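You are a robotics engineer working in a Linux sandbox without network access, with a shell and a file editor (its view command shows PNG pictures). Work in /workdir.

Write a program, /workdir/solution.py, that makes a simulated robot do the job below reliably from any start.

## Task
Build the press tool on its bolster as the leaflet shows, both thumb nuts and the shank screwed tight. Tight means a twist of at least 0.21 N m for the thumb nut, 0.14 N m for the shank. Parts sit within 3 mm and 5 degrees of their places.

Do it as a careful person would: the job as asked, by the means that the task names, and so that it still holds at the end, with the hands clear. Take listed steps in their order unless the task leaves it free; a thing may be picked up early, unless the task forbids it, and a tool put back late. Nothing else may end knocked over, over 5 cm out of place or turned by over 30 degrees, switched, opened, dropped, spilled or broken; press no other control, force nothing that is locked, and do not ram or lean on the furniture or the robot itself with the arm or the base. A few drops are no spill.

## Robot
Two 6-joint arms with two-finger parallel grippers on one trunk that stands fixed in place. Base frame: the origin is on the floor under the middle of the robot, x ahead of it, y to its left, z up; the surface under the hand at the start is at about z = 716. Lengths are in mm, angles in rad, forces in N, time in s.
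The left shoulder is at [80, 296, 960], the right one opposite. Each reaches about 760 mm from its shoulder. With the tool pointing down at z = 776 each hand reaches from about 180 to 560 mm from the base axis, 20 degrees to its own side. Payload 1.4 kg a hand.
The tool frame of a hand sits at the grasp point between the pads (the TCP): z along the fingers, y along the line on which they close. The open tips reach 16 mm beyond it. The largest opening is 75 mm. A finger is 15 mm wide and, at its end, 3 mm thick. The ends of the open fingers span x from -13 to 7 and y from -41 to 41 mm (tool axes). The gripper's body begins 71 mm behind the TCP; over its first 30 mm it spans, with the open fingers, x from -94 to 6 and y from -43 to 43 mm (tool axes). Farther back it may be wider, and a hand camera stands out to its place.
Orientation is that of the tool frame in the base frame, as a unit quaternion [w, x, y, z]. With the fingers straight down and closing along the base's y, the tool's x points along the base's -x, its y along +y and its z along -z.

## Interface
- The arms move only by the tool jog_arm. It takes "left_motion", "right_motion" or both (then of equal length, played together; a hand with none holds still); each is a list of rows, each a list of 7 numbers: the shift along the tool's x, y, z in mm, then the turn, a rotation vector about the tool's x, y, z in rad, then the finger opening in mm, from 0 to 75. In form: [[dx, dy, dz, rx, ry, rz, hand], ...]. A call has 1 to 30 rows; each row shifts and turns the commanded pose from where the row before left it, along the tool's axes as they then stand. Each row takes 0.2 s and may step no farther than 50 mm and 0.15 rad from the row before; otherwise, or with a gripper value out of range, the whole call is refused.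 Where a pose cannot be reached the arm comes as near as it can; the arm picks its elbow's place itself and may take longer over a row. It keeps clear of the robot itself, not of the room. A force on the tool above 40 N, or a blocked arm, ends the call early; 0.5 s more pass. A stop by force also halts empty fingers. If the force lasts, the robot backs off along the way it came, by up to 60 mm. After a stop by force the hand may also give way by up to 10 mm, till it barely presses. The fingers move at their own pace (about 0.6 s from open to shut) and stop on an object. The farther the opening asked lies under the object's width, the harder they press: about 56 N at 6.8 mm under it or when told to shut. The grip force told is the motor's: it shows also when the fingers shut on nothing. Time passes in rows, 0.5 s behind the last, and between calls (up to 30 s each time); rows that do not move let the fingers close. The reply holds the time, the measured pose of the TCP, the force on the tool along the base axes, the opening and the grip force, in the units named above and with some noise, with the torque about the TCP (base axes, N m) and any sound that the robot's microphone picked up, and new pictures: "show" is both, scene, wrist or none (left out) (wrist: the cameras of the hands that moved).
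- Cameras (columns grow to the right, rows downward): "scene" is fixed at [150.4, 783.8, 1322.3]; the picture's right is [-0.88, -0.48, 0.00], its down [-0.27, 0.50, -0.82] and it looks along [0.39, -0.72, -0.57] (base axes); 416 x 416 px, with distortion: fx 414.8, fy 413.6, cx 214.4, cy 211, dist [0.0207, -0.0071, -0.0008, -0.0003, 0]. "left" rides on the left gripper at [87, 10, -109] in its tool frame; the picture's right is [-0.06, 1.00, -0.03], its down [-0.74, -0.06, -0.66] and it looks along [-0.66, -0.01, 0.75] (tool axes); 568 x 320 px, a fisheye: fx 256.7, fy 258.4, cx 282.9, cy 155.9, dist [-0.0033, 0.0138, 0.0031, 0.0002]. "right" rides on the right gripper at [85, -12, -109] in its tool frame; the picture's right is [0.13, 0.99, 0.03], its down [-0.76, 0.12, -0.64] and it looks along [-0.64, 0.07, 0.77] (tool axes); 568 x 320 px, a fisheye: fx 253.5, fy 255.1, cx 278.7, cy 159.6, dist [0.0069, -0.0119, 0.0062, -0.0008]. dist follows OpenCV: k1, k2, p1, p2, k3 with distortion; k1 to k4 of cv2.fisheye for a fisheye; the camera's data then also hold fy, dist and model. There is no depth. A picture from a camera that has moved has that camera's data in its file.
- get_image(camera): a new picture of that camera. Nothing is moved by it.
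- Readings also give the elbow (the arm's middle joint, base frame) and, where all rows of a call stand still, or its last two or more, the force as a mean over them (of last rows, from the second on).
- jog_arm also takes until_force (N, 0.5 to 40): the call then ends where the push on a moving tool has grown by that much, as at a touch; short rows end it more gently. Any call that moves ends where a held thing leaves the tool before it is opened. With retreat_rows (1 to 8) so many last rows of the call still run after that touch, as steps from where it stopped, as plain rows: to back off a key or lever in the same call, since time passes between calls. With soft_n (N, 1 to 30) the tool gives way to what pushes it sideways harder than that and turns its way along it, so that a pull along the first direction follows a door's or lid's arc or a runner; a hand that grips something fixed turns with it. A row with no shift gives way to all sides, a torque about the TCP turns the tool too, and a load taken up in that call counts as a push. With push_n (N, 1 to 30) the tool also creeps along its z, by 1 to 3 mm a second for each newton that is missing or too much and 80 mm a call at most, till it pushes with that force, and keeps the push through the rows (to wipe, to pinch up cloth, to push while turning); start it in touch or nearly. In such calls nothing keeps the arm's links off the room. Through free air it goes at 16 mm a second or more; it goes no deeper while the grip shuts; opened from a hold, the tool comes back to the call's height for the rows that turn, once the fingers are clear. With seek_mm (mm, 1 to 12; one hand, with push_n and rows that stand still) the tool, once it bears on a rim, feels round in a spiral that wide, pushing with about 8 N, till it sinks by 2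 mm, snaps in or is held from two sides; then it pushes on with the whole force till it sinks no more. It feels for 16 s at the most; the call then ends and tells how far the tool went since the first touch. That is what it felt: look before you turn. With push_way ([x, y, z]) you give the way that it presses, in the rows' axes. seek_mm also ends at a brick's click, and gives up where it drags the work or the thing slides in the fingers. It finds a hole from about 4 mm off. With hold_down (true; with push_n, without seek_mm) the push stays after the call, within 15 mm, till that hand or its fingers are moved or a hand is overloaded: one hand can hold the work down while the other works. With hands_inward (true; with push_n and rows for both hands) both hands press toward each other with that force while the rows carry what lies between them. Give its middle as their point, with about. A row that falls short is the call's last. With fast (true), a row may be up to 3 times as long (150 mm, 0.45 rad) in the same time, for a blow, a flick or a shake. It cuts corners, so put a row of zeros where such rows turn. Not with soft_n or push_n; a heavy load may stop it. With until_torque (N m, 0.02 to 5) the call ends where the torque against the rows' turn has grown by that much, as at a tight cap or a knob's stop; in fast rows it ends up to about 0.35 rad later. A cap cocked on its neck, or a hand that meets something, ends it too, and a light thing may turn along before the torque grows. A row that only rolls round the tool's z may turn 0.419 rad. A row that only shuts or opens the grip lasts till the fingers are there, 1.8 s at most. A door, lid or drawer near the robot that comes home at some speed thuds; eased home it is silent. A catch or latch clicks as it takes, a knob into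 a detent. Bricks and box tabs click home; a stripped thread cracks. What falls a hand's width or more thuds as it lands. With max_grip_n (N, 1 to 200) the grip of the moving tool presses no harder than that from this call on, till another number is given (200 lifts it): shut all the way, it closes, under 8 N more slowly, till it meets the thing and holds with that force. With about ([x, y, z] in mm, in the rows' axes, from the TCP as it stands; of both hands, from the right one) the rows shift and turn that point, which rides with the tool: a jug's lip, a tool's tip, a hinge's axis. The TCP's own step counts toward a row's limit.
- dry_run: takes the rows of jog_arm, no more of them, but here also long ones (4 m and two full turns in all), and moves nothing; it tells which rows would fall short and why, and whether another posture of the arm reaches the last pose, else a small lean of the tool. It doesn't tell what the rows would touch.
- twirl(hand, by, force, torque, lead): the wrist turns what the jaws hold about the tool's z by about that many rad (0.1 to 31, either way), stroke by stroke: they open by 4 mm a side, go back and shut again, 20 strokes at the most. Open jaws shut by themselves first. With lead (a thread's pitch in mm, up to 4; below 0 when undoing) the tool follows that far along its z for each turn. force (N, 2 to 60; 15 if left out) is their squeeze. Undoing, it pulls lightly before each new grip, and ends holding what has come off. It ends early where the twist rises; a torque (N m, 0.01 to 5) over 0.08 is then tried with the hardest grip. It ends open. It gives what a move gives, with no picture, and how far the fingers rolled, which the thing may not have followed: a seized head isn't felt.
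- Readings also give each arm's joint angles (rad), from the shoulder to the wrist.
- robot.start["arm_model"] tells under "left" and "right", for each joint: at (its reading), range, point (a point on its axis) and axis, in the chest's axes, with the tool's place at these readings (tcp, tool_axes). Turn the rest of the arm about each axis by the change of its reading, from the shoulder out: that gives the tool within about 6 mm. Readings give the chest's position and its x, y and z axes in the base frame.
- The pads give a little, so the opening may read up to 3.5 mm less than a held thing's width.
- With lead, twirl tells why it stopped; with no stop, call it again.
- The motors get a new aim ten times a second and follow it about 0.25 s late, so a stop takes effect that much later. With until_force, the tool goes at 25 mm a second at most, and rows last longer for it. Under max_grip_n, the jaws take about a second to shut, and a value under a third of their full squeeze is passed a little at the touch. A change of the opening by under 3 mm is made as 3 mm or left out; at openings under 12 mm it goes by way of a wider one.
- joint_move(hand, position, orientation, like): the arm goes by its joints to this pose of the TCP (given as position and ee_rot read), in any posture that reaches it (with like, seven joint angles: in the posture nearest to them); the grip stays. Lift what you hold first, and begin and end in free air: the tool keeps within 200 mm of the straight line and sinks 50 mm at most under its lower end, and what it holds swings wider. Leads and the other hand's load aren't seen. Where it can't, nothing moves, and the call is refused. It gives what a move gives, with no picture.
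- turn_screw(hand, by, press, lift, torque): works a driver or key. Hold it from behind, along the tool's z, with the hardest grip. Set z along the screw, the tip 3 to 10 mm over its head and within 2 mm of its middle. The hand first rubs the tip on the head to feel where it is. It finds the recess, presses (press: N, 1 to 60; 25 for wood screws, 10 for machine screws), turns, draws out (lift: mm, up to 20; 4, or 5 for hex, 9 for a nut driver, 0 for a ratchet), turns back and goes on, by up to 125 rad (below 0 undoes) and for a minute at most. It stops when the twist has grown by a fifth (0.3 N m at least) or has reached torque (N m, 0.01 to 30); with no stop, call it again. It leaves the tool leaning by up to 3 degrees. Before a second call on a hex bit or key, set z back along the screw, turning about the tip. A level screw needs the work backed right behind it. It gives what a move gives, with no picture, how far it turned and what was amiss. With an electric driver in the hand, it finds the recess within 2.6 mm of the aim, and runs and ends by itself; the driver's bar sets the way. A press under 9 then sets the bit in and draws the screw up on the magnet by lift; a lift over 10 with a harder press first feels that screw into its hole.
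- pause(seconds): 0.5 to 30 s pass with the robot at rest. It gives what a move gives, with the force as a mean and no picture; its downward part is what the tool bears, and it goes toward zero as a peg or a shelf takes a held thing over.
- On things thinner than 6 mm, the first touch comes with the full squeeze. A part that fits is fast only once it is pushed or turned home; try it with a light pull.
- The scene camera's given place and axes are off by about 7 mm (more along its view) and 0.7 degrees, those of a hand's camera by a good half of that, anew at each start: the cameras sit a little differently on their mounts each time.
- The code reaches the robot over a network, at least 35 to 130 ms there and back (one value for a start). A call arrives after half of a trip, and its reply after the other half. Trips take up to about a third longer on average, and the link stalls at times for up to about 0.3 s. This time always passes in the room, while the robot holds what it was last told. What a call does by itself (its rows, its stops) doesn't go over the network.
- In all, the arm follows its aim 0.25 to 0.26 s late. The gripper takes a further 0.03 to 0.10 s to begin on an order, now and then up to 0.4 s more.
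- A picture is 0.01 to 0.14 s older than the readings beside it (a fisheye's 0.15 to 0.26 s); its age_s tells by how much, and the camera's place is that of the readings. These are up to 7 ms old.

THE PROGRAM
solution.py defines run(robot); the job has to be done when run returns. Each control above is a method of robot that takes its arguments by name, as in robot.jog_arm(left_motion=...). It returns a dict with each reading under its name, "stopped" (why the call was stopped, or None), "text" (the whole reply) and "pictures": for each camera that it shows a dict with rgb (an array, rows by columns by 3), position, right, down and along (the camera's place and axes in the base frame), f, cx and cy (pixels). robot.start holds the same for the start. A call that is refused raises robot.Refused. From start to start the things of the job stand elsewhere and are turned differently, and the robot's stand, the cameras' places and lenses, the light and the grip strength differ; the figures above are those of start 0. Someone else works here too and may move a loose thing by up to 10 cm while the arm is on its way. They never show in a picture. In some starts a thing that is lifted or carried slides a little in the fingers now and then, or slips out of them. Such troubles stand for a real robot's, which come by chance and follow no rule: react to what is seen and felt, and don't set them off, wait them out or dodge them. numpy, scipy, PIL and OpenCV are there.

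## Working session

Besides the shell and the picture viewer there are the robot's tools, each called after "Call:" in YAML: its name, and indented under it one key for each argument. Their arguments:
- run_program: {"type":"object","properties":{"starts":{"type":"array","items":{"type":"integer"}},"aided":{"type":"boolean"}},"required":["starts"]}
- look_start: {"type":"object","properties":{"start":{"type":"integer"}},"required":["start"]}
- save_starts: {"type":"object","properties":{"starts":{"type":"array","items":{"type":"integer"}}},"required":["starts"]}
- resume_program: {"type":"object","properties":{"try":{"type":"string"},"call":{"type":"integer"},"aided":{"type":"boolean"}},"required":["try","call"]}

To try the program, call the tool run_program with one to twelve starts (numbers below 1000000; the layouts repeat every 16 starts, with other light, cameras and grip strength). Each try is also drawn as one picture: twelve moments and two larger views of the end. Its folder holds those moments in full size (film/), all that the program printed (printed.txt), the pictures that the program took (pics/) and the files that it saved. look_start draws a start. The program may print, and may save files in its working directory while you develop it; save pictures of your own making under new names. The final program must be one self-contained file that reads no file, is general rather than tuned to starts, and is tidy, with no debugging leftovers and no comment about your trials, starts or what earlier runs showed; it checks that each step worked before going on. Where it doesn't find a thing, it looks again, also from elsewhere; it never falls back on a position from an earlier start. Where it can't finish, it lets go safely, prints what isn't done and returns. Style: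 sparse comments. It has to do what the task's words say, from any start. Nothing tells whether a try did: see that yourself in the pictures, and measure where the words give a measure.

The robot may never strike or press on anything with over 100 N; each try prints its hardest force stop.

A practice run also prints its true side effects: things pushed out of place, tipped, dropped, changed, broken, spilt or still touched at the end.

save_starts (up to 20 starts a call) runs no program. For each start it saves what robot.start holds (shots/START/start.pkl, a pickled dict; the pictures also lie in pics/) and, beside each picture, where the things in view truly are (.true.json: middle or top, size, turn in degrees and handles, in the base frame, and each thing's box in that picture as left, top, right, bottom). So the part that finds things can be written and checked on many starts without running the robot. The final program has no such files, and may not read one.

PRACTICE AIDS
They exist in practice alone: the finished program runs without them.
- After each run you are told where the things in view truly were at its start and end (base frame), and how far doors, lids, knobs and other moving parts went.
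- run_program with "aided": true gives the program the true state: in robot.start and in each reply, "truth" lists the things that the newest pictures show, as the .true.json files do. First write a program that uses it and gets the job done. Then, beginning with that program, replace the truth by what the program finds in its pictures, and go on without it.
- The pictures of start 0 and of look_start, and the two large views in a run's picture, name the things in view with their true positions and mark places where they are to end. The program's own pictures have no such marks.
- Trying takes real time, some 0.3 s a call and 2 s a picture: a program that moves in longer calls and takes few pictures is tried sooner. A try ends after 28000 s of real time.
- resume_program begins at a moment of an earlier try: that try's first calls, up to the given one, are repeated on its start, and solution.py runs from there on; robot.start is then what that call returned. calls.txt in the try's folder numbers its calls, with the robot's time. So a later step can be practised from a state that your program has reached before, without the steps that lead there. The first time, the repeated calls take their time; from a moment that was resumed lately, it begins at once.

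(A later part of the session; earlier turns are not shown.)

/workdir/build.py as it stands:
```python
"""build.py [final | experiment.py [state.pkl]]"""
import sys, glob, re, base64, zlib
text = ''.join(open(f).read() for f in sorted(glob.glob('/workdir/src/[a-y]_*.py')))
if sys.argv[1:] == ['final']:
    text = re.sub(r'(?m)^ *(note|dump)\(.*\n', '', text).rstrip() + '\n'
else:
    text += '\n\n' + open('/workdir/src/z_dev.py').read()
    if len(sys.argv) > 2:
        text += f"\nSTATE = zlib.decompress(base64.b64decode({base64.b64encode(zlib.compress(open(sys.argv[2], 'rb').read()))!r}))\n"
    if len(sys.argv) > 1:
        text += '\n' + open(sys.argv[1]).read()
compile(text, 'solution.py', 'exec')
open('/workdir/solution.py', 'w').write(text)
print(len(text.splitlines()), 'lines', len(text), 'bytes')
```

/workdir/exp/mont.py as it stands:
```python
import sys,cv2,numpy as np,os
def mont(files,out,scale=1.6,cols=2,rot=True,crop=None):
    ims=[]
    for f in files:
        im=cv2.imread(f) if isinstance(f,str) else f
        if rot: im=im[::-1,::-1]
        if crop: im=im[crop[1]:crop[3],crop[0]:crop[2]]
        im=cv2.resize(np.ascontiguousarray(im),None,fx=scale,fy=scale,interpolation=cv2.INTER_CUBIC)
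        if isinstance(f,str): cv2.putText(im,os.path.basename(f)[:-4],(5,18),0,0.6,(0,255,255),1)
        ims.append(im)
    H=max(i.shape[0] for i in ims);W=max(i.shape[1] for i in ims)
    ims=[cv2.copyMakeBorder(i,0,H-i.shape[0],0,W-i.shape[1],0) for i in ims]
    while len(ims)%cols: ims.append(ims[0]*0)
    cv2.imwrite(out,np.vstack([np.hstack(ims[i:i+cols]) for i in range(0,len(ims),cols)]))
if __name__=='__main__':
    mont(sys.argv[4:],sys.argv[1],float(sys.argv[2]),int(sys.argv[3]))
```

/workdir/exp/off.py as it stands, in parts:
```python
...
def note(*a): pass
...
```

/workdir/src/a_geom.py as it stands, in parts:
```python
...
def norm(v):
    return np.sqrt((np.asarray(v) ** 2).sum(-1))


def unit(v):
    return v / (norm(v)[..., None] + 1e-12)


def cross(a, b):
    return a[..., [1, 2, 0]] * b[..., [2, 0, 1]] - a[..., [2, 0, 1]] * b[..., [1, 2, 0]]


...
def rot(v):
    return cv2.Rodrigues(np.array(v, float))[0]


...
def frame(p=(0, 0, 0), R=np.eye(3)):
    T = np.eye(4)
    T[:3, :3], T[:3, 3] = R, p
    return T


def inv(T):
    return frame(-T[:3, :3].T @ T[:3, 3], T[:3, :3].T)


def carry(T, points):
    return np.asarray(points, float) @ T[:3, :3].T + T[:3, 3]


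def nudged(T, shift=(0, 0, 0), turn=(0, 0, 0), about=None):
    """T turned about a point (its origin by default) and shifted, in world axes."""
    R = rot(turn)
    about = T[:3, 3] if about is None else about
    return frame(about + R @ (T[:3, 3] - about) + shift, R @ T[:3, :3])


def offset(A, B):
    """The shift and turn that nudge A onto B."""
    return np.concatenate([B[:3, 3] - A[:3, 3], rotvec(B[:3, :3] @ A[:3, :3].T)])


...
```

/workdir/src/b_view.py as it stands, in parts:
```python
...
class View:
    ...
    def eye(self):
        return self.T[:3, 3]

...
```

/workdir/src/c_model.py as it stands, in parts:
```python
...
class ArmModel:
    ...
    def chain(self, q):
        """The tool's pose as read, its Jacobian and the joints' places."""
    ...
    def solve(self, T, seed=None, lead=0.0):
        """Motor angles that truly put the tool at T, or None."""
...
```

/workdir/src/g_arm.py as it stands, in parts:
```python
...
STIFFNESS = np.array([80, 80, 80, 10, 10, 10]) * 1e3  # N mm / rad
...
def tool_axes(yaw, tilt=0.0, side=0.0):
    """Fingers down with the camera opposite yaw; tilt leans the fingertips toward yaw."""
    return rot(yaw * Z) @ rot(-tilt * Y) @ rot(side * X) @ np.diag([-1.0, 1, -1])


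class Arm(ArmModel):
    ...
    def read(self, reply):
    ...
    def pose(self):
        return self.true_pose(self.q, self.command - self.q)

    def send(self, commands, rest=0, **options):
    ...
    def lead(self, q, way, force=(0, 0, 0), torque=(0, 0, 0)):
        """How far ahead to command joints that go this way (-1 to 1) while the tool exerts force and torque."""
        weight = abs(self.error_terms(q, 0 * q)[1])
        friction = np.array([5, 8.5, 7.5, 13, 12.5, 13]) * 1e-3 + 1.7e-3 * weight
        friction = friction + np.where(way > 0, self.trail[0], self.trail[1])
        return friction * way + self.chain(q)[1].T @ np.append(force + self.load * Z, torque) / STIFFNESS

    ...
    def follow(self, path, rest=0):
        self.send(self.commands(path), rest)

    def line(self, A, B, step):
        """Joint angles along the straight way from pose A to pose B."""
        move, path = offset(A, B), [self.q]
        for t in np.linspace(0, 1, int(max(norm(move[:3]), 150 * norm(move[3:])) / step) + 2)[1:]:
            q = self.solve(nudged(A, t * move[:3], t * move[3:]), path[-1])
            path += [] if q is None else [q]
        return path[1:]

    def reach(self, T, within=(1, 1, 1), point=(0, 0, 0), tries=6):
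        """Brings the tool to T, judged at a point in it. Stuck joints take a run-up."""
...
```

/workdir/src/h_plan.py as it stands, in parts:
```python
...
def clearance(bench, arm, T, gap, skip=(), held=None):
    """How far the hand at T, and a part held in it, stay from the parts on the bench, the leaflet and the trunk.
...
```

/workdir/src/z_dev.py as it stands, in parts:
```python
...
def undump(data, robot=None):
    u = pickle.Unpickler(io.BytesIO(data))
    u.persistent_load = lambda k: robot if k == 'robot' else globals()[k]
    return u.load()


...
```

```bash
cd /workdir/exp && export OMP_NUM_THREADS=1 && cat > t16.py <<'E'
exec(open('/workdir/exp/off.py').read())
np.set_printoptions(precision=2)
arms,bench=undump(open('/workdir/runs/007_start7/0071_state.pkl','rb').read())
R=pickle.load(open('/workdir/runs/008_start7/replies.pkl','rb'))
F=np.array([o['right_ft_force']+o['right_torque'] for n,name,k,o in R]);Q=np.array([o['right_joint angles'] for n,name,k,o in R]);P=np.array([o['right_position'] for n,name,k,o in R])
print(F.mean(0),F.std(0),[np.corrcoef(F[:-k,0],F[k:,0])[0,1].round(2) for k in(1,2,3,5,10)],Q.std(0)*1e3,P.std(0),np.ptp(P,axis=0))
print(F[30:60,0])
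for n,name,k,o in R[27:40]: print(n,o['time'],o['left_position'],o['left_joint angles'],o['left_ft_force'],np.array(k['left_motion'][0][:3]))
print(R[-1][3]['text'])
E
python t16.py
```

```text
[ 4.15 -5.11  1.65 -0.03 -0.07 -0.09] [0.49 0.49 0.49 0.02 0.02 0.02] [np.float64(-0.03), np.float64(0.05), np.float64(0.05), np.float64(-0.08), np.float64(-0.09)] [0. 0. 0. 0. 0. 0. 0.] [0.05 0.05 0.  ] [0.1 0.2 0. ]
[3.9 2.7 3.8 4.6 5.3 3.6 4.3 4.  4.2 4.1 4.4 4.4 4.3 3.9 4.2 4.2 3.4 4.  4.5 4.4 4.1 4.7 3.8 3.5 3.4 4.3 3.8 3.5 4.7 4.6]
28 377.3 [434.5, 9.2, 870.0] [0.73, 0.929, 0.0, 0.906, 1.26, 1.536, -1.051] [8.0, -6.3, 0.3] [ 0.94 -1.55 -1.2 ]
29 378.2 [433.2, 9.9, 868.8] [0.73, 0.929, 0.0, 0.913, 1.26, 1.536, -1.051] [2.8, -2.0, -1.3] [ 0.24 -0.42 -0.04]
30 379.0 [432.8, 10.4, 868.6] [0.73, 0.929, 0.0, 0.913, 1.262, 1.536, -1.051] [-4.5, 4.3, -4.0] [ 0.24 -0.42 -0.04]
31 379.8 [432.8, 10.4, 868.6] [0.73, 0.929, 0.0, 0.913, 1.262, 1.536, -1.051] [-3.7, 4.4, -4.0] [ 0.24 -0.42 -0.04]
32 380.5 [432.6, 10.0, 868.7] [0.73, 0.929, 0.0, 0.913, 1.262, 1.536, -1.051] [-3.9, 3.6, -3.2] [ 0.24 -0.42 -0.04]
33 381.3 [433.0, 9.8, 868.8] [0.73, 0.929, 0.0, 0.911, 1.262, 1.536, -1.051] [2.7, -2.0, -2.0] [ 0.24 -0.42 -0.04]
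34 382.1 [432.1, 10.5, 872.6] [0.73, 0.927, 0.0, 0.899, 1.279, 1.538, -1.051] [-9.2, 8.1, -4.2] [ 0.24 -0.42 -0.04]
35 382.9 [431.9, 10.7, 872.6] [0.73, 0.929, 0.0, 0.897, 1.281, 1.538, -1.051] [-5.9, 6.5, -3.1] [ 0.24 -0.42 -0.04]
36 383.6 [432.0, 10.5, 872.7] [0.731, 0.929, 0.0, 0.897, 1.281, 1.538, -1.051] [-1.4, 0.7, -1.5] [ 0.24 -0.42 -0.04]
37 384.4 [432.3, 10.4, 872.8] [0.73, 0.929, 0.0, 0.895, 1.281, 1.538, -1.051] [5.0, -3.7, -0.6] [ 0.24 -0.42 -0.04]
38 385.2 [432.4, 10.5, 872.7] [0.73, 0.927, 0.0, 0.899, 1.279, 1.538, -1.051] [-6.1, 5.3, -3.0] [-3.03  4.79 -1.55]
39 386.1 [433.4, 9.8, 873.7] [0.73, 0.929, 0.0, 0.894, 1.279, 1.538, -1.051] [-5.7, 5.8, -4.3] [-0.24  0.42  0.04]
40 386.8 [433.3, 9.8, 873.7] [0.73, 0.927, 0.0, 0.894, 1.278, 1.538, -1.051] [-6.7, 6.1, -3.4] [-0.24  0.42  0.04]
time: 478.0
left_position: [428.8, 0.2, 841.1]
left_ee_rot: [0.044, 0.776, 0.628, 0.026]
left_ft_force: [7.4, -4.7, 11.5]
left_mean force: [-0.35, -0.39, 8.6]
left_torque: [0.16, 0.14, -0.1]
left_finger_gap: 14.7
left_finger_force: 60.4
left_joint angles: [0.777, 0.895, 0.0, 1.091, 1.061, 1.613, -1.007]
left_elbow: [221.2, 141.8, 1125.0]
right_position: [199.3, -503.2, 954.6]
right_ee_rot: [-0.004, 0.436, 0.9, -0.008]
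right_ft_force: [3.9, -5.4, 1.1]
right_mean force: [4.06, -5.02, 1.61]
right_torque: [-0.03, -0.09, -0.09]
right_finger_gap: 0.0
right_finger_force: 41.0
right_joint angles: [-0.949, 0.073, 0.0, 1.85, 1.218, 1.588, -0.047]
right_elbow: [83.1, -332.0, 1223.0]
left joints allow a turn about the tool's z of: [1.047, -3.142]
the left tool went since the first touch: [-0.6, -2.9, 0.1]
chest position: [-0.2, 0.1, 960.1]
chest axes: [[1.0, 0.0, 0.0002], [0.0, 1.0, 0.0], [-0.0002, 0.0, 1.0]]
```

```bash
cd /workdir/exp && export OMP_NUM_THREADS=1 && cat > t17.py <<'E'
exec(open('/workdir/exp/off.py').read())
np.set_printoptions(precision=1)
arms,bench,arm,*_=undump(open('/workdir/runs/007_start7/0165_state.pkl','rb').read())
R=pickle.load(open('/workdir/runs/008_start7/replies.pkl','rb'))
qc=arm.command.copy();C=arm.chain(qc)[0]
def ik(T,q):
    q=q.copy()
    for _ in range(20):
        now,J,_=arm.chain(q);q+=np.linalg.solve(J,offset(now,T)).clip(-.2,.2)
    return q
A=[]
for n,name,k,o in R[:-2]:
        for r in k['left_motion']:
            C=C@frame(r[:3],rot(r[3:6]));qc=ik(C,qc)
        arm.read(o);T,J,P=arm.chain(arm.q)
        F=np.array(o['left_ft_force']);M=np.array(o['left_torque'])*1e3
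        tau=-((cross(P[3]-P,F)*(np.arange(6)<3)[:,None]+M)*J[3:].T).sum(1)
        A.append((n,qc-arm.q,tau/STIFFNESS,np.append(F,M),qc))
        if 27<n<68: print(n,((qc-arm.q)*1e3).round().astype(int),((tau/STIFFNESS-(qc-arm.q))*1e3).round().astype(int))
L=np.array([a[1] for a in A]);T=np.array([a[2] for a in A]);W=np.array([a[3] for a in A])
np.set_printoptions(precision=2)
print(np.std(T-L,0)*1e3);print(np.corrcoef((T-L).T))
B=np.linalg.lstsq(np.c_[L*1e3,np.ones(len(L))],W,rcond=None)[0];print(B.T);r=W-np.c_[L*1e3,np.ones(len(L))]@B;print(r.std(0));print(np.corrcoef(r.T))
E
python t17.py
```

```text
28 [  1 -12  -8  13   3  -3] [  3  -6  10 -16  -5   2]
29 [  0 -11 -14  15   4  -3] [  2  -3  11 -13  -5   5]
30 [  0 -11 -15  15   3  -3] [ 1  1  3 -4 -5  3]
31 [  0 -11 -15  17   3  -3] [ 5  0  3 -9 -6  2]
32 [  0 -11 -15  19   4  -3] [  1   3   5 -14 -10   3]
33 [  0 -12 -13  21   4  -3] [  2  -5   8 -13  -4   5]
34 [ -1 -10  -1   6   2  -3] [  0  11 -11   8  -2   8]
35 [ -1 -11   1   5   2  -3] [  6  11 -10   2   2   3]
36 [ -1 -11   1   8   2  -3] [-2  6 -6 -5  1  5]
37 [ -1 -12   3  10   2  -3] [ 4 -4 -4 -9 -1  5]
38 [  0 -10  -9  -2   3  -3] [-2  8  0  6 -2  7]
39 [  1 -10  -4  -5   4  -2] [ 2  2 -9  8 -5  4]
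40 [  1 -10  -5  -6   4  -2] [-1  8 -5 12 -5  3]
41 [  1 -11   6  -8   4  -3] [  1  12 -17  12  -5   8]
42 [  0 -10   6  -9   3  -3] [  0   5 -11   8  -2   3]
43 [  0 -10   6 -10   4  -3] [ 2  3 -6  2 -4  7]
44 [  0 -10   6 -10   4  -3] [ 4  3 -5  2 -5  5]
45 [  0 -10   5 -12   4  -3] [  6   2 -13   8  -2   6]
46 [  0 -10   5 -14   4  -3] [ -3   6 -11  11  -2   7]
47 [  1 -10   6 -16   4  -3] [  0   3 -11  10  -1   5]
48 [  0 -11  -6   4  12  -3] [ -2  -1   5 -10  -4   2]
49 [  0 -11  -6   4  14  -3] [ -2   2   6 -12  -7   5]
50 [  0 -11  -6   4  16  -3] [  1   6   9  -7 -12   2]
51 [  0 -11  -6   4  13  -3] [ 1  2 -3 -6 -3  5]
52 [  0 -11  -6   4  14  -3] [ 0  1 -4 -7 -5  5]
53 [  0 -12  -5   3  16  -3] [ -6  -2  -6   0 -11  -1]
54 [  0 -12  -5   3  18  -3] [ 7  6 -2  2 -8  2]
55 [  0 -11  -6   2  16  -3] [ 2  7 -2  1 -6  3]
56 [  1 -11  -6   2  18  -2] [-1  5 -3 -1 -6 -3]
57 [  0 -11  -6   3  17  -2] [-1 10  1  0 -9 -2]
58 [  0 -11  -6   5  -3  -3] [ 5 -2 -2 -2 -4  2]
59 [  0 -11  -6   5  -5  -3] [ 2  2  1 -5 -1  7]
60 [  0 -11  -6   5  -7  -3] [-3  5  2  1  5  4]
61 [  1 -11  -6   4  -9  -3] [ 3  3  0 -4  1  6]
62 [  0 -11  -6   4 -10  -3] [-2  9  2 -1  8  1]
63 [  0 -11  -6   4 -12  -3] [-5  7  1  2  4  6]
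64 [  0 -11  -7   5  -6  -3] [ 0 -4  1 -4  1  4]
65 [  0 -11  -7   6  -8  -3] [ 0  8  7 -4 -2  4]
66 [  0 -11  -6   5  -9  -3] [ 7  7  8 -4  4  4]
67 [ -1 -11  -5   5 -11  -3] [ 6  1  5 -8  4  2]
[3.51 6.57 6.36 6.65 3.22 2.47]
[[ 1.   -0.2   0.11 -0.29  0.03 -0.04]
 [-0.2   1.   -0.46  0.55 -0.1  -0.02]
 [ 0.11 -0.46  1.   -0.7   0.03 -0.05]
 [-0.29  0.55 -0.7   1.   -0.06  0.01]
 [ 0.03 -0.1   0.03 -0.06  1.    0.24]
 [-0.04 -0.02 -0.05  0.01  0.24  1.  ]]
[[ -0.12  -0.15   0.36   0.32   0.    -0.73  -5.43]
 [  0.23   0.14  -0.31  -0.27  -0.01   0.65   5.06]
 [ -0.08   0.03   0.14   0.08  -0.01  -0.19  -2.08]
 [ -2.83  -0.19   0.72  -0.6   -3.66  -3.45 -10.07]
 [ -3.34   0.32   1.27  -1.41   4.76  -9.94 -44.16]
 [ -0.79   0.03  -0.24   0.75   0.41  -1.69 -18.14]]
[ 3.83  3.38  1.34 32.67 37.41 22.83]
[[ 1.   -0.98  0.9   0.76  0.75 -0.05]
 [-0.98  1.   -0.91 -0.74 -0.75  0.05]
 [ 0.9  -0.91  1.    0.72  0.7  -0.04]
 [ 0.76 -0.74  0.72  1.    0.54 -0.02]
 [ 0.75 -0.75  0.7   0.54  1.   -0.12]
 [-0.05  0.05 -0.04 -0.02 -0.12  1.  ]]
```

```bash
cd /workdir/exp && cat > t18.py <<'E'
import pickle,numpy as np
R=pickle.load(open('/workdir/runs/007_start7/replies.pkl','rb'))
last=None
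for n,name,k,o in R:
    if name!='jog_arm': continue
    for h in('left','right'):
        m=k.get(h+'_motion')
        if m and not np.any(np.array(m)[:,:6]): print(n,h,last[h+'_ft_force'],o[h+'_ft_force'],o.get(h+'_mean force'),(np.array(o[h+'_position'])-last[h+'_position']).round(1),o[h+'_joint angles'][3])
    last=o
E
python t18.py
```

```text
6 left [7.2, -4.0, -1.8] [6.0, -2.7, -0.8] [6.7, -3.2, -1.64] [0.  0.  0.2] 1.785
8 left [6.0, -2.7, -0.8] [7.1, -3.3, -2.4] [6.67, -3.03, -1.58] [0.  0.1 0. ] 1.785
18 left [10.6, -4.9, 0.6] [8.4, -3.7, 0.0] [9.88, -5.04, 0.31] [-1.   0.7  0.2] 1.105
20 left [8.4, -3.7, 0.0] [13.1, -5.8, 0.8] [10.51, -5.06, 0.36] [-0.1  0.1  0. ] 1.105
41 right [6.9, 2.7, -1.0] [6.8, 4.0, -1.2] [6.49, 3.22, -1.68] [-0.7  0.1 -0.1] 1.803
43 right [6.8, 4.0, -1.2] [6.8, 3.1, -2.2] [6.75, 3.33, -1.82] [ 0.1 -0.1  0. ] 1.803
53 right [11.4, 4.9, 1.1] [2.8, 1.2, 1.1] [1.63, 1.07, 0.44] [-0.1  0.9 -0.7] 1.119
55 right [2.8, 1.2, 1.1] [1.0, 0.9, 0.1] [1.26, 0.89, 0.03] [ 0.  -0.1  0. ] 1.119
85 left [6.7, -2.5, 0.2] [12.0, -5.7, 1.6] [9.78, -4.16, 1.1] [-0.5  0.3 -0.4] 0.888
105 left [2.6, -2.1, 3.0] [6.5, -4.4, 1.3] [4.44, -2.54, 1.0] [ 0.1 -0.2  0. ] 0.831
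118 left [4.0, -0.8, -0.7] [0.5, -0.5, 0.0] [1.2, -0.49, 0.2] [ 0.5 -0.2 -0.1] 1.098
140 left [-9.3, 9.5, 0.3] [-5.1, 6.7, 1.4] [-7.11, 7.06, 0.7] [-0.2  0.   0.1] 1.286
155 left [7.7, -1.6, 0.5] [6.5, -0.8, 0.0] [6.09, -1.49, 0.75] [-0.6 -0.3 -0.5] 0.974
221 left [-0.5, 0.7, 3.7] [-0.8, 0.5, 1.6] [-0.98, 0.88, 1.03] [0.1 0.1 0.1] 0.951
```

```bash
cd /workdir
cat > exp/e3.py <<'E'
def experiment(robot):
    arms,bench,arm,part,grip,mouth=undump(STATE,robot);arm.read(robot.start);arm.trail*=0
    rel=lambda:offset(mouth,arm.pose@grip)*[1,1,1,1e3,1e3,1e3]
    def jac():
        T,J,_=arm.chain(arm.q);return J[:3]+cross(J[3:].T,T[:3,:3]@grip[:3,3]).T
    u=arm.lead(arm.q,np.zeros(6))+np.array([0,-7,0,0,0,0])*1e-3
    F=arm.lead(arm.q,np.ones(6))-arm.lead(arm.q,np.zeros(6));F[2]-=.004;note(F*1e3,u*1e3,arm.q,'\n',jac())
    def peck(p,D,push=3):
        J=jac();cols=[D,3,4];need=np.zeros(6);need[cols]=np.linalg.solve(J[:,cols],p-rel()[:3]);g=arm.q+need
        w=np.sign(need)*(abs(need)>.0008);w[D]=0;e=np.eye(6)[D];up=e*(3.5/J[2,D]-F[D])
        back=g+u+up-w*(.010+F)
        f=J.T@(-push*Z)/STIFFNESS
        arm.send([arm.q+e*need+u+up,back,back]+[g+u+up+w*F]*3+[g+u+e*3.5/J[2,D],g+u+e*(2/J[2,D]+F[D]),g+u+e*F+f/2,g+u+e*F+f])
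        r=rel();note('peck',D,p[:2],'miss',r[:3]-p,'tilt',r[3:5].round(),'dq',((arm.q-g)*1e3).round());return r
    def slide(p,f,N=5):
        J=jac();r0=rel();d=(p-r0[:3])*[1,1,0];cols=[1,3,4];need=np.zeros(6);need[cols]=np.linalg.solve(J[:,cols],d)
        hold=arm.q+u+J.T@(-N*Z)/STIFFNESS+F*[0,1,.5,0,0,0]
        go=hold+need+J.T@(f*unit(d))/STIFFNESS+F*np.tanh(need/abs(need[3:5]).max()*4)*[0,0,0,1,1,0]
        arm.send([go,go,hold]);r=rel();note('slide',f,'want',d[:2],'went',r[:3]-r0[:3]);return norm(r[:2]-r0[:2])/norm(d)
    rng=np.random.default_rng(0)
    flat=np.array([-6.,6,0])
    for D in(1,2):
        arm.reach(nudged(mouth,flat+4*Z)@inv(grip),(2,2,3),grip[:3,3],2)
        for k in range(8): peck(flat+rng.normal(size=3)*[1,1,0],D)
    f=.5
    for k in range(14):
        m=slide(flat+rng.normal(size=3)*[1,1,0],f);f+=.4 if m<.4 else -.2 if m>1.5 else 0
    centre=np.zeros(3);sig=1.2
    for k in range(36):
        if k==0 or r[2]<-2 or norm(r[3:5])>25:
            arm.follow(arm.line(arm.pose,nudged(arm.pose,10*Z),4));arm.reach(nudged(mouth,centre+4*Z)@inv(grip),(2,2,3),grip[:3,3],2)
        r=peck(centre+rng.normal(size=3)*[sig,sig,0],1)
        if r[2]<-2: centre=r[:3]*[1,1,0];sig=.8;note('IN',centre)
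E
python build.py exp/e3.py runs/007_start7/0165_state.pkl
cat > lg <<'E'
#!/bin/bash
sed -e 's/  */ /g; s/\[ /[/g; s/ \]/]/g; s/\. / /g; s/\.\]/]/g' /workdir/runs/$1*/log.txt
E
chmod +x lg
```

```text
1243 lines 507979 bytes
```

Call:
resume_program:
  try: "007_start7"
  call: 165

```text
start 7: the program ran to its end; ended at 473 s after 85 calls; force stops 0; side effects: pt pillar1 is still touched; picture: runs/009_start7/film.png
truly, at the start (base frame, mm): guide pillar middle [501.0, 272.0, 778.0], turned 118.0 degrees; long dowel middle [532.0, 174.0, 758.0], turned 23.0 degrees; brass spacer middle [298.0, 199.0, 730.0], turned 60.0 degrees; pillar spring middle [518.0, 370.0, 747.0], turned 20.0 degrees; bronze guide bush middle [571.0, 270.0, 737.0], turned -85.0 degrees; guide pillar middle [516.0, 223.0, 778.0], turned 12.0 degrees; long dowel middle [547.0, 125.0, 758.0], turned -173.0 degrees; brass spacer middle [367.0, 202.0, 730.0], turned -78.0 degrees; pillar spring middle [311.0, 76.0, 747.0], turned 14.0 degrees; bronze guide bush middle [283.0, -73.0, 737.0], turned 103.0 degrees; die plate middle [577.0, -410.0, 732.0], turned 155.0 degrees; stripper plate middle [366.0, -178.0, 730.0], turned -69.0 degrees; punch plate middle [548.0, -97.0, 749.0], turned 105.0 degrees; thin punch middle [299.0, 392.0, 749.0], turned 13.0 degrees; thick punch middle [321.0, -84.0, 749.0], turned 36.0 degrees; thin punch middle [505.0, 14.0, 749.0], turned 154.0 degrees
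truly, at the end (base frame, mm): long dowel middle [443.0, -89.0, 765.0], turned -95.0 degrees; brass spacer middle [298.0, 199.0, 730.0], turned 60.0 degrees; pillar spring middle [518.0, 370.0, 747.0], turned 20.0 degrees; guide pillar middle [432.0, 16.0, 796.0], turned -47.0 degrees; long dowel middle [438.0, -15.0, 759.0], turned -40.0 degrees; brass spacer middle [367.0, 202.0, 730.0], turned -78.0 degrees; pillar spring middle [311.0, 76.0, 747.0], turned 14.0 degrees; bronze guide bush middle [283.0, -73.0, 737.0], turned 103.0 degrees; die plate middle [577.0, -410.0, 732.0], turned 155.0 degrees; stripper plate middle [366.0, -178.0, 730.0], turned -69.0 degrees; punch plate middle [548.0, -97.0, 749.0], turned 105.0 degrees; thick punch middle [321.0, -84.0, 749.0], turned 36.0 degrees; thin punch middle [505.0, 14.0, 749.0], turned 154.0 degrees; head plate middle [439.0, -334.0, 731.0], turned 117.0 degrees; thumb nut middle [271.0, 5.0, 733.0], turned 174.0 degrees; thumb nut middle [470.0, -189.0, 733.0], turned -143.0 degrees
```

```bash
cd /workdir && ./lg 009 | grep -v -E "reach|need" | sed 's/^\[[0-9]* [0-9]*\] //'
```

```text
[5 29.3 12.6 13.3 12.5 13] [0 -14.3 -3.9 1.3 4.5 -0.2] [0.7 0.9 1 1.2 1.6 -1] 
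 [[-293.9 -151.3 -269.5 -249.1 174.1 -43.8]
 [-375 137 244.1 225.6 194.8 9]
 [-0 -455.3 -245 5.8 33.8 -1.5]]
peck 1 [-5.9 5.9] miss [-1.8 -1.3 -0.5] tilt [-0 5] dq [1 4 1 0 -7 -0]
peck 1 [-5.9 5.5] miss [-3.3 1 -0.6] tilt [7 9] dq [1 2 -0 8 -4 -0]
peck 1 [-4.7 6.9] miss [-1.3 -0.7 -0.8] tilt [6 -1] dq [-1 1 1 0 -7 1]
peck 1 [-7.3 5.4] miss [-0 -1.5 -0.8] tilt [-3 4] dq [0 2 -1 -3 -4 0]
peck 1 [-8.3 5.8] miss [-0.8 -1.3 -0.6] tilt [-1 10] dq [0 1 0 -2 -5 -1]
peck 1 [-6.7 5.5] miss [-2 -0.9 -0.5] tilt [1 8] dq [1 2 -2 3 -6 1]
peck 1 [-5.6 7] miss [-2.1 -0.1 -0.7] tilt [9 4] dq [0 1 1 3 -6 -0]
peck 1 [-4.6 5.3] miss [-2.7 1.8 -0.7] tilt [9 3] dq [-0 1 1 7 -3 -0]
peck 2 [-5.1 6.1] miss [-3 0.2 1.1] tilt [1 6] dq [1 2 -4 12 -5 -0]
peck 2 [-6.9 5.5] miss [-0.5 -2 1.2] tilt [-8 4] dq [0 -1 -5 4 -7 0]
peck 2 [-7 5.8] miss [-2.8 0 -0.4] tilt [-0 10] dq [1 0 1 5 -6 0]
peck 2 [-5.5 6.2] miss [-2 1.9 -0.2] tilt [7 2] dq [-1 -0 2 6 -2 -0]
peck 2 [-6.7 5.9] miss [-0.8 1.1 -0.7] tilt [3 3] dq [0 0 3 1 1 -0]
peck 2 [-4.5 4.7] miss [-3.6 0.9 -0.6] tilt [-0 5] dq [1 0 1 7 -4 0]
peck 2 [-4.7 6.8] miss [-2 0.2 -0.2] tilt [3 0] dq [-1 -0 1 4 -6 -0]
peck 2 [-6.3 7.5] miss [-1.2 -0.7 -0.5] tilt [4 1] dq [1 -0 2 -0 -3 0]
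slide 0.50 want [3.4 0.6] went [-0.3 -0.5 -0.1]
slide 0.90 want [0.6 -0.3] went [0.2 -0.1 0.1]
slide 1.30 want [0.3 0.2] went [-0.1 -0.1 -0.1]
slide 1.70 want [2.4 -1.3] went [-0.3 -0.6 -0.2]
slide 2.10 want [1.6 -0.7] went [-0.1 0.1 0.1]
slide 2.50 want [1.7 0.7] went [4.4 1.7 0.1]
slide 2.30 want [-0.6 0] went [-0.6 0.9 -0.2]
slide 2.10 want [-3.8 -2.1] went [1.1 0.7 0.2]
slide 2.50 want [-1.7 -3.5] went [-0.8 -0.9 -0.4]
slide 2.90 want [-3.3 -2.6] went [-0 0.4 0]
slide 3.30 want [-1.9 -0.4] went [-14.3 3.3 0.4]
slide 3.10 want [11.7 -6] went [19.1 -9.1 -15.5]
slide 2.90 want [-8 4.1] went [-0.9 1.1 -2.6]
slide 3.30 want [-4.5 1.6] went [-0 -0.1 -0.1]
peck 1 [-0.3 1.9] miss [-0.2 0.7 -1.2] tilt [12 4] dq [-1 5 2 -1 -3 -1]
peck 1 [-0.9 0.3] miss [-2.8 1.8 -0.9] tilt [11 13] dq [1 2 0 7 0 -0]
peck 1 [0.2 -0.7] miss [-3.4 2.1 -0.9] tilt [10 11] dq [1 3 -2 11 -1 0]
peck 1 [-1.7 0.6] miss [-0.3 -1.5 -1] tilt [1 8] dq [0 0 2 -3 -5 1]
peck 1 [-0.2 -1.3] miss [-0.6 0.4 -0.9] tilt [3 3] dq [0 2 -0 1 0 0]
peck 1 [-1.5 -0.9] miss [-0.1 -2.2 -1] tilt [-4 6] dq [1 3 -2 -3 -5 -0]
peck 1 [-2.7 0.5] miss [-1.3 0.2 -1.1] tilt [14 13] dq [2 8 -9 7 1 -1]
peck 1 [0.1 -0.1] miss [-2.3 1.4 -1.1] tilt [15 7] dq [-0 3 -0 6 -3 1]
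peck 1 [0.8 -0.9] miss [-2.2 3.4 -1.1] tilt [14 8] dq [-2 3 0 9 -2 -0]
peck 1 [0.9 1] miss [-1.5 0.9 -1] tilt [12 6] dq [-1 2 -1 5 -2 -0]
peck 1 [0.9 1] miss [-0.9 -0.4 -0.9] tilt [9 3] dq [0 2 0 0 -2 0]
peck 1 [-1.7 -0.2] miss [1.7 0.9 -0.9] tilt [9 4] dq [-1 3 -1 -2 4 0]
peck 1 [-1.7 0.3] miss [1.7 -0.4 -1.1] tilt [7 4] dq [0 4 -2 -4 4 -0]
peck 1 [-1.2 -1.3] miss [-0.4 -0.8 -1] tilt [5 12] dq [1 11 -17 10 0 -0]
peck 1 [0.4 1.6] miss [-1.5 -1 -0.9] tilt [13 11] dq [-0 3 -1 1 -7 0]
peck 1 [1.3 1.7] miss [-0.5 -2 -1.1] tilt [13 4] dq [1 2 0 -4 -5 -0]
peck 1 [-2.8 1.5] miss [-0.1 1.5 -1.3] tilt [24 20] dq [-1 11 -15 11 1 -1]
peck 1 [0.5 0.4] miss [-1.3 -0.1 -1.1] tilt [5 7] dq [-0 4 3 -0 -5 0]
peck 1 [0.4 -0.4] miss [0.3 -1.6 -1.2] tilt [-1 4] dq [0 5 -4 -2 -3 -1]
peck 1 [-0.1 -1] miss [0.9 -3.4 -0.9] tilt [-1 5] dq [2 13 -21 6 -2 1]
peck 1 [-0.3 0.1] miss [0.5 0.7 -1.4] tilt [16 10] dq [-1 9 -11 6 -0 0]
peck 1 [-0.6 -0] miss [-2.3 0.9 -1.4] tilt [18 19] dq [1 5 -3 6 -0 1]
peck 1 [0.4 -0.1] miss [-2.7 3.2 -1.7] tilt [5 18] dq [-1 7 -1 10 0 -1]
peck 1 [-2.9 0.6] miss [-2.3 1.1 -1.7] tilt [0 28] dq [-0 6 -5 8 -2 1]
peck 1 [-0.6 -0.3] miss [0.6 1.1 -1.5] tilt [0 14] dq [-2 8 -2 1 -0 -1]
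peck 1 [-0.1 0.1] miss [-0.1 -1 -1.5] tilt [0 17] dq [1 12 -17 8 0 0]
peck 1 [2 1.1] miss [-0.2 0.2 -1.8] tilt [7 15] dq [-2 10 -12 7 -4 1]
peck 1 [0.1 1.1] miss [-0.6 0.2 -1.9] tilt [9 23] dq [0 9 -9 6 -0 0]
peck 1 [0.7 -0.2] miss [-1.7 1.2 -1.8] tilt [9 28] dq [-0 11 -13 12 -1 -0]
peck 1 [1.2 -2.3] miss [-0.6 0.5 -1.6] tilt [-4 8] dq [-1 13 -12 8 -2 1]
peck 1 [-0.2 -1.3] miss [0.4 -0.5 -1.7] tilt [-1 12] dq [0 9 -10 4 0 -1]
peck 1 [-0.2 -0.5] miss [-1.2 -0.7 -1.3] tilt [4 19] dq [1 13 -18 12 -3 0]
peck 1 [-0.6 1.7] miss [-2.6 2.5 -2.2] tilt [22 27] dq [-1 9 -6 11 -2 -0]
IN [-3.2 4.2 -0]
peck 1 [-3.6 2.6] miss [-1.9 2.5 -1.9] tilt [2 13] dq [-1 14 -12 13 -2 1]
peck 1 [-2.3 4.1] miss [-3.8 -1.5 -2] tilt [4 15] dq [3 13 -17 16 -5 0]
peck 1 [-1.9 3.1] miss [-2.1 2.8 -2.1] tilt [16 11] dq [-0 12 -12 15 -1 -0]
IN [-4 6 -0]
END wall 210.69
```

```bash
cd /workdir
cd exp && export OMP_NUM_THREADS=1 && cat > t19.py <<'E'
exec(open('/workdir/exp/off.py').read())
arms,bench=undump(open('/workdir/runs/007_start7/0071_state.pkl','rb').read())
for arm in arms:
    for q in ([0,0,0,0,np.pi/2,0],):
        T,J,P=arm.chain(np.array(q,float));print(T[:3]);print(J[3:].T);print(P);print(carry(inv(T),P));print(arm.limits);print(arm.error[[0,5,6]]*[[1e3]*6,[1,1,1,1e3,1e3,1e3],[1,1,1,1e3,1e3,1e3]])
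t=time.time();[arm.solve(frame([400,-200,30],tool_axes(.3,.2))) for _ in range(20)];print((time.time()-t)/20)
t=time.time();[clearance(bench,arm,frame([400,-200,30],tool_axes(.3,.2)),40) for _ in range(20)];print((time.time()-t)/20)
E
python t19.py; cd ..; grep -h -i -E "reach|short|limit|block|clear" runs/00[245]*/printed.txt | sort | uniq -c | sort -rn | head -8 | cut -c1-300
```

```text
[[  1.     0.     0.    63.83]
 [ -0.     1.     0.   300.16]
 [ -0.    -0.     1.   989.35]]
[[ 0.  0. -1.]
 [ 0.  1.  0.]
 [ 0.  1. -0.]
 [ 0.  1.  0.]
 [-1.  0.  0.]
 [-0. -0. -1.]]
[[ 59.9  300.1  199.2 ]
 [ 79.89 300.08 240.1 ]
 [ 79.88 300.11 504.05]
 [ 19.78 300.06 749.06]
 [-19.68 300.15 823.12]
 [ 19.77 300.14 858.36]]
[[  -3.89    0.   -790.16]
 [  16.1    -0.02 -749.25]
 [  16.07   -0.01 -485.31]
 [ -44.03   -0.09 -240.3 ]
 [ -83.5    -0.01 -166.24]
 [ -44.05   -0.01 -130.99]]
[[-2.58 -1.54  0.03 -1.54  0.03 -2.06]
 [ 3.02  2.06  3.05  1.54  3.11  2.06]]
[[ -5.32  15.34  -7.99  37.62   5.36 -61.87]
 [  2.16  -0.03  -8.88  -0.6  -16.62   0.01]
 [  0.98   0.26  -1.51   1.52  -1.23   1.48]]
[[   1.      0.     -0.     63.84]
 [  -0.      1.     -0.   -299.82]
 [   0.      0.      1.    989.31]]
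[[ 0.  0.  1.]
 [ 0.  1.  0.]
 [ 0.  1. -0.]
 [ 0.  1.  0.]
 [ 1. -0.  0.]
 [-0. -0.  1.]]
[[  59.9  -299.9   199.2 ]
 [  79.86 -299.89  240.1 ]
 [  79.91 -299.86  504.07]
 [  19.89 -299.81  749.05]
 [ -19.6  -299.89  822.99]
 [  19.89 -299.87  858.33]]
[[  -4.     -0.1  -790.11]
 [  15.96   -0.09 -749.21]
 [  16.03   -0.05 -485.24]
 [ -43.97   -0.01 -240.26]
 [ -83.46   -0.1  -166.31]
 [ -43.97   -0.06 -130.98]]
[[-2.58 -1.54  0.03 -1.54  0.03 -2.06]
 [ 3.02  2.06  3.05  1.54  3.11  2.06]]
[[  2.88  11.6   -4.58 -16.77 -26.3  -27.82]
 [ -2.14   0.01  -6.28  -0.94 -17.69   0.  ]
 [  0.65   0.36  -1.29   1.28  -2.46  -0.87]]
0.0018748402595520019
0.001282370090484619
      1 {'stopped': None, 'text': 'left hand would fall short: row 1 (row 1: the arm is stretched; short by 189.0 mm and 0.0 rad; no clear posture reaches the last pose from here)', 'left hand would fall short': 'row 1 (row 1: the arm is stretched; short by 189.0 mm and 0.0 rad; no clear posture rea
```

```bash
cd /workdir && ls runs/007_start7/pics | head -5; ls runs/007_start7/pics | tail -5; grep -c get_image runs/007_start7/calls.txt; ls -la runs/007_start7/*.pkl | head -5; du -sh runs; df -h /workdir | tail -1; cat exp/t13.py exp/par.sh; ls -la exp/cache | head -5
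```

```text
000_left.json
000_left.png
000_right.json
000_right.png
000_scene.json
184_left.png
194_left.json
194_left.png
258_left.json
258_left.png
46
-rw-r--r-- 1 agent agent 1567716 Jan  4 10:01 runs/007_start7/0071_state.pkl
-rw-r--r-- 1 agent agent 7686141 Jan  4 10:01 runs/007_start7/0071_survey.pkl
-rw-r--r-- 1 agent agent  847930 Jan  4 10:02 runs/007_start7/0074_hover.pkl
-rw-r--r-- 1 agent agent  844950 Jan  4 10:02 runs/007_start7/0086_grip.pkl
-rw-r--r-- 1 agent agent  843812 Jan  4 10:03 runs/007_start7/0095_over.pkl
587M	runs
/dev/vda        252G  3.1G   79G   4% /
from off import *
import off
L=[]
off.note=lambda *a:L.append(a)
for s in map(int,sys.argv[1:]):
    arms,shots,marks,truth=load_survey(s);off.calibrate=lambda shots:marks;L.clear()
    t=time.time();b=Bench(shots);t1=time.time();b.find(shots);t2=time.time()
    pickle.dump(b,open(f'cache/b{s}.pkl','wb'))
    A=np.array([t['centre'][:2] for t in truth]);B=np.array([min([p.centre[:2] for p in b.named(t['name'].replace('brass ','').replace('bronze guide ','').replace('guide ','').replace('long ','').replace('pillar s','s'))] or [np.zeros(2)],key=lambda c:norm(c-t['centre'][:2])) for t in truth])
    M=cv2.estimateAffinePartial2D(A,B)[0];r=norm(A@M[:,:2].T+M[:,2]-B)
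    print(s,'t',round(t1-t),round(t2-t1),'size',round(b.size,3),'missing',b.missing(),'bad',[(t['name'],x.round(1)) for t,x in zip(truth,r) if x>1.3],'leaf',b.leaflet.points[[0,2],:2].round().ravel())
    print('   low',[(a[1],float(a[2]),*a[3][:2].tolist()) for a in L if a[4] and a[2]<0.35],'next',[(a[1],float(a[2]),*a[3][:2].tolist(),a[5]) for a in L if not a[4] and (a[2]>0.3 or a[5] and a[2]>0.1)])
#!/bin/bash
# par.sh script args... : splits args over two processes
export OMP_NUM_THREADS=1; s=$1; shift; n=$(( ($# + 1) / 2 ))
python $s "${@:1:$n}" > /tmp/a.txt 2>&1 & python $s "${@:$((n+1))}" > /tmp/b.txt 2>&1; wait; cat /tmp/a.txt /tmp/b.txt | sed 's/np.float64//g' | tr -d "'" | cut -c1-${W:-260}
total 838728
drwxr-xr-x 2 agent agent     4096 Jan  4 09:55 .
drwxr-xr-x 3 agent agent     4096 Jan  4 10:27 ..
-rw-r--r-- 1 agent agent  1489428 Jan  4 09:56 b0.pkl
-rw-r--r-- 1 agent agent  1463881 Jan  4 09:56 b1.pkl
```

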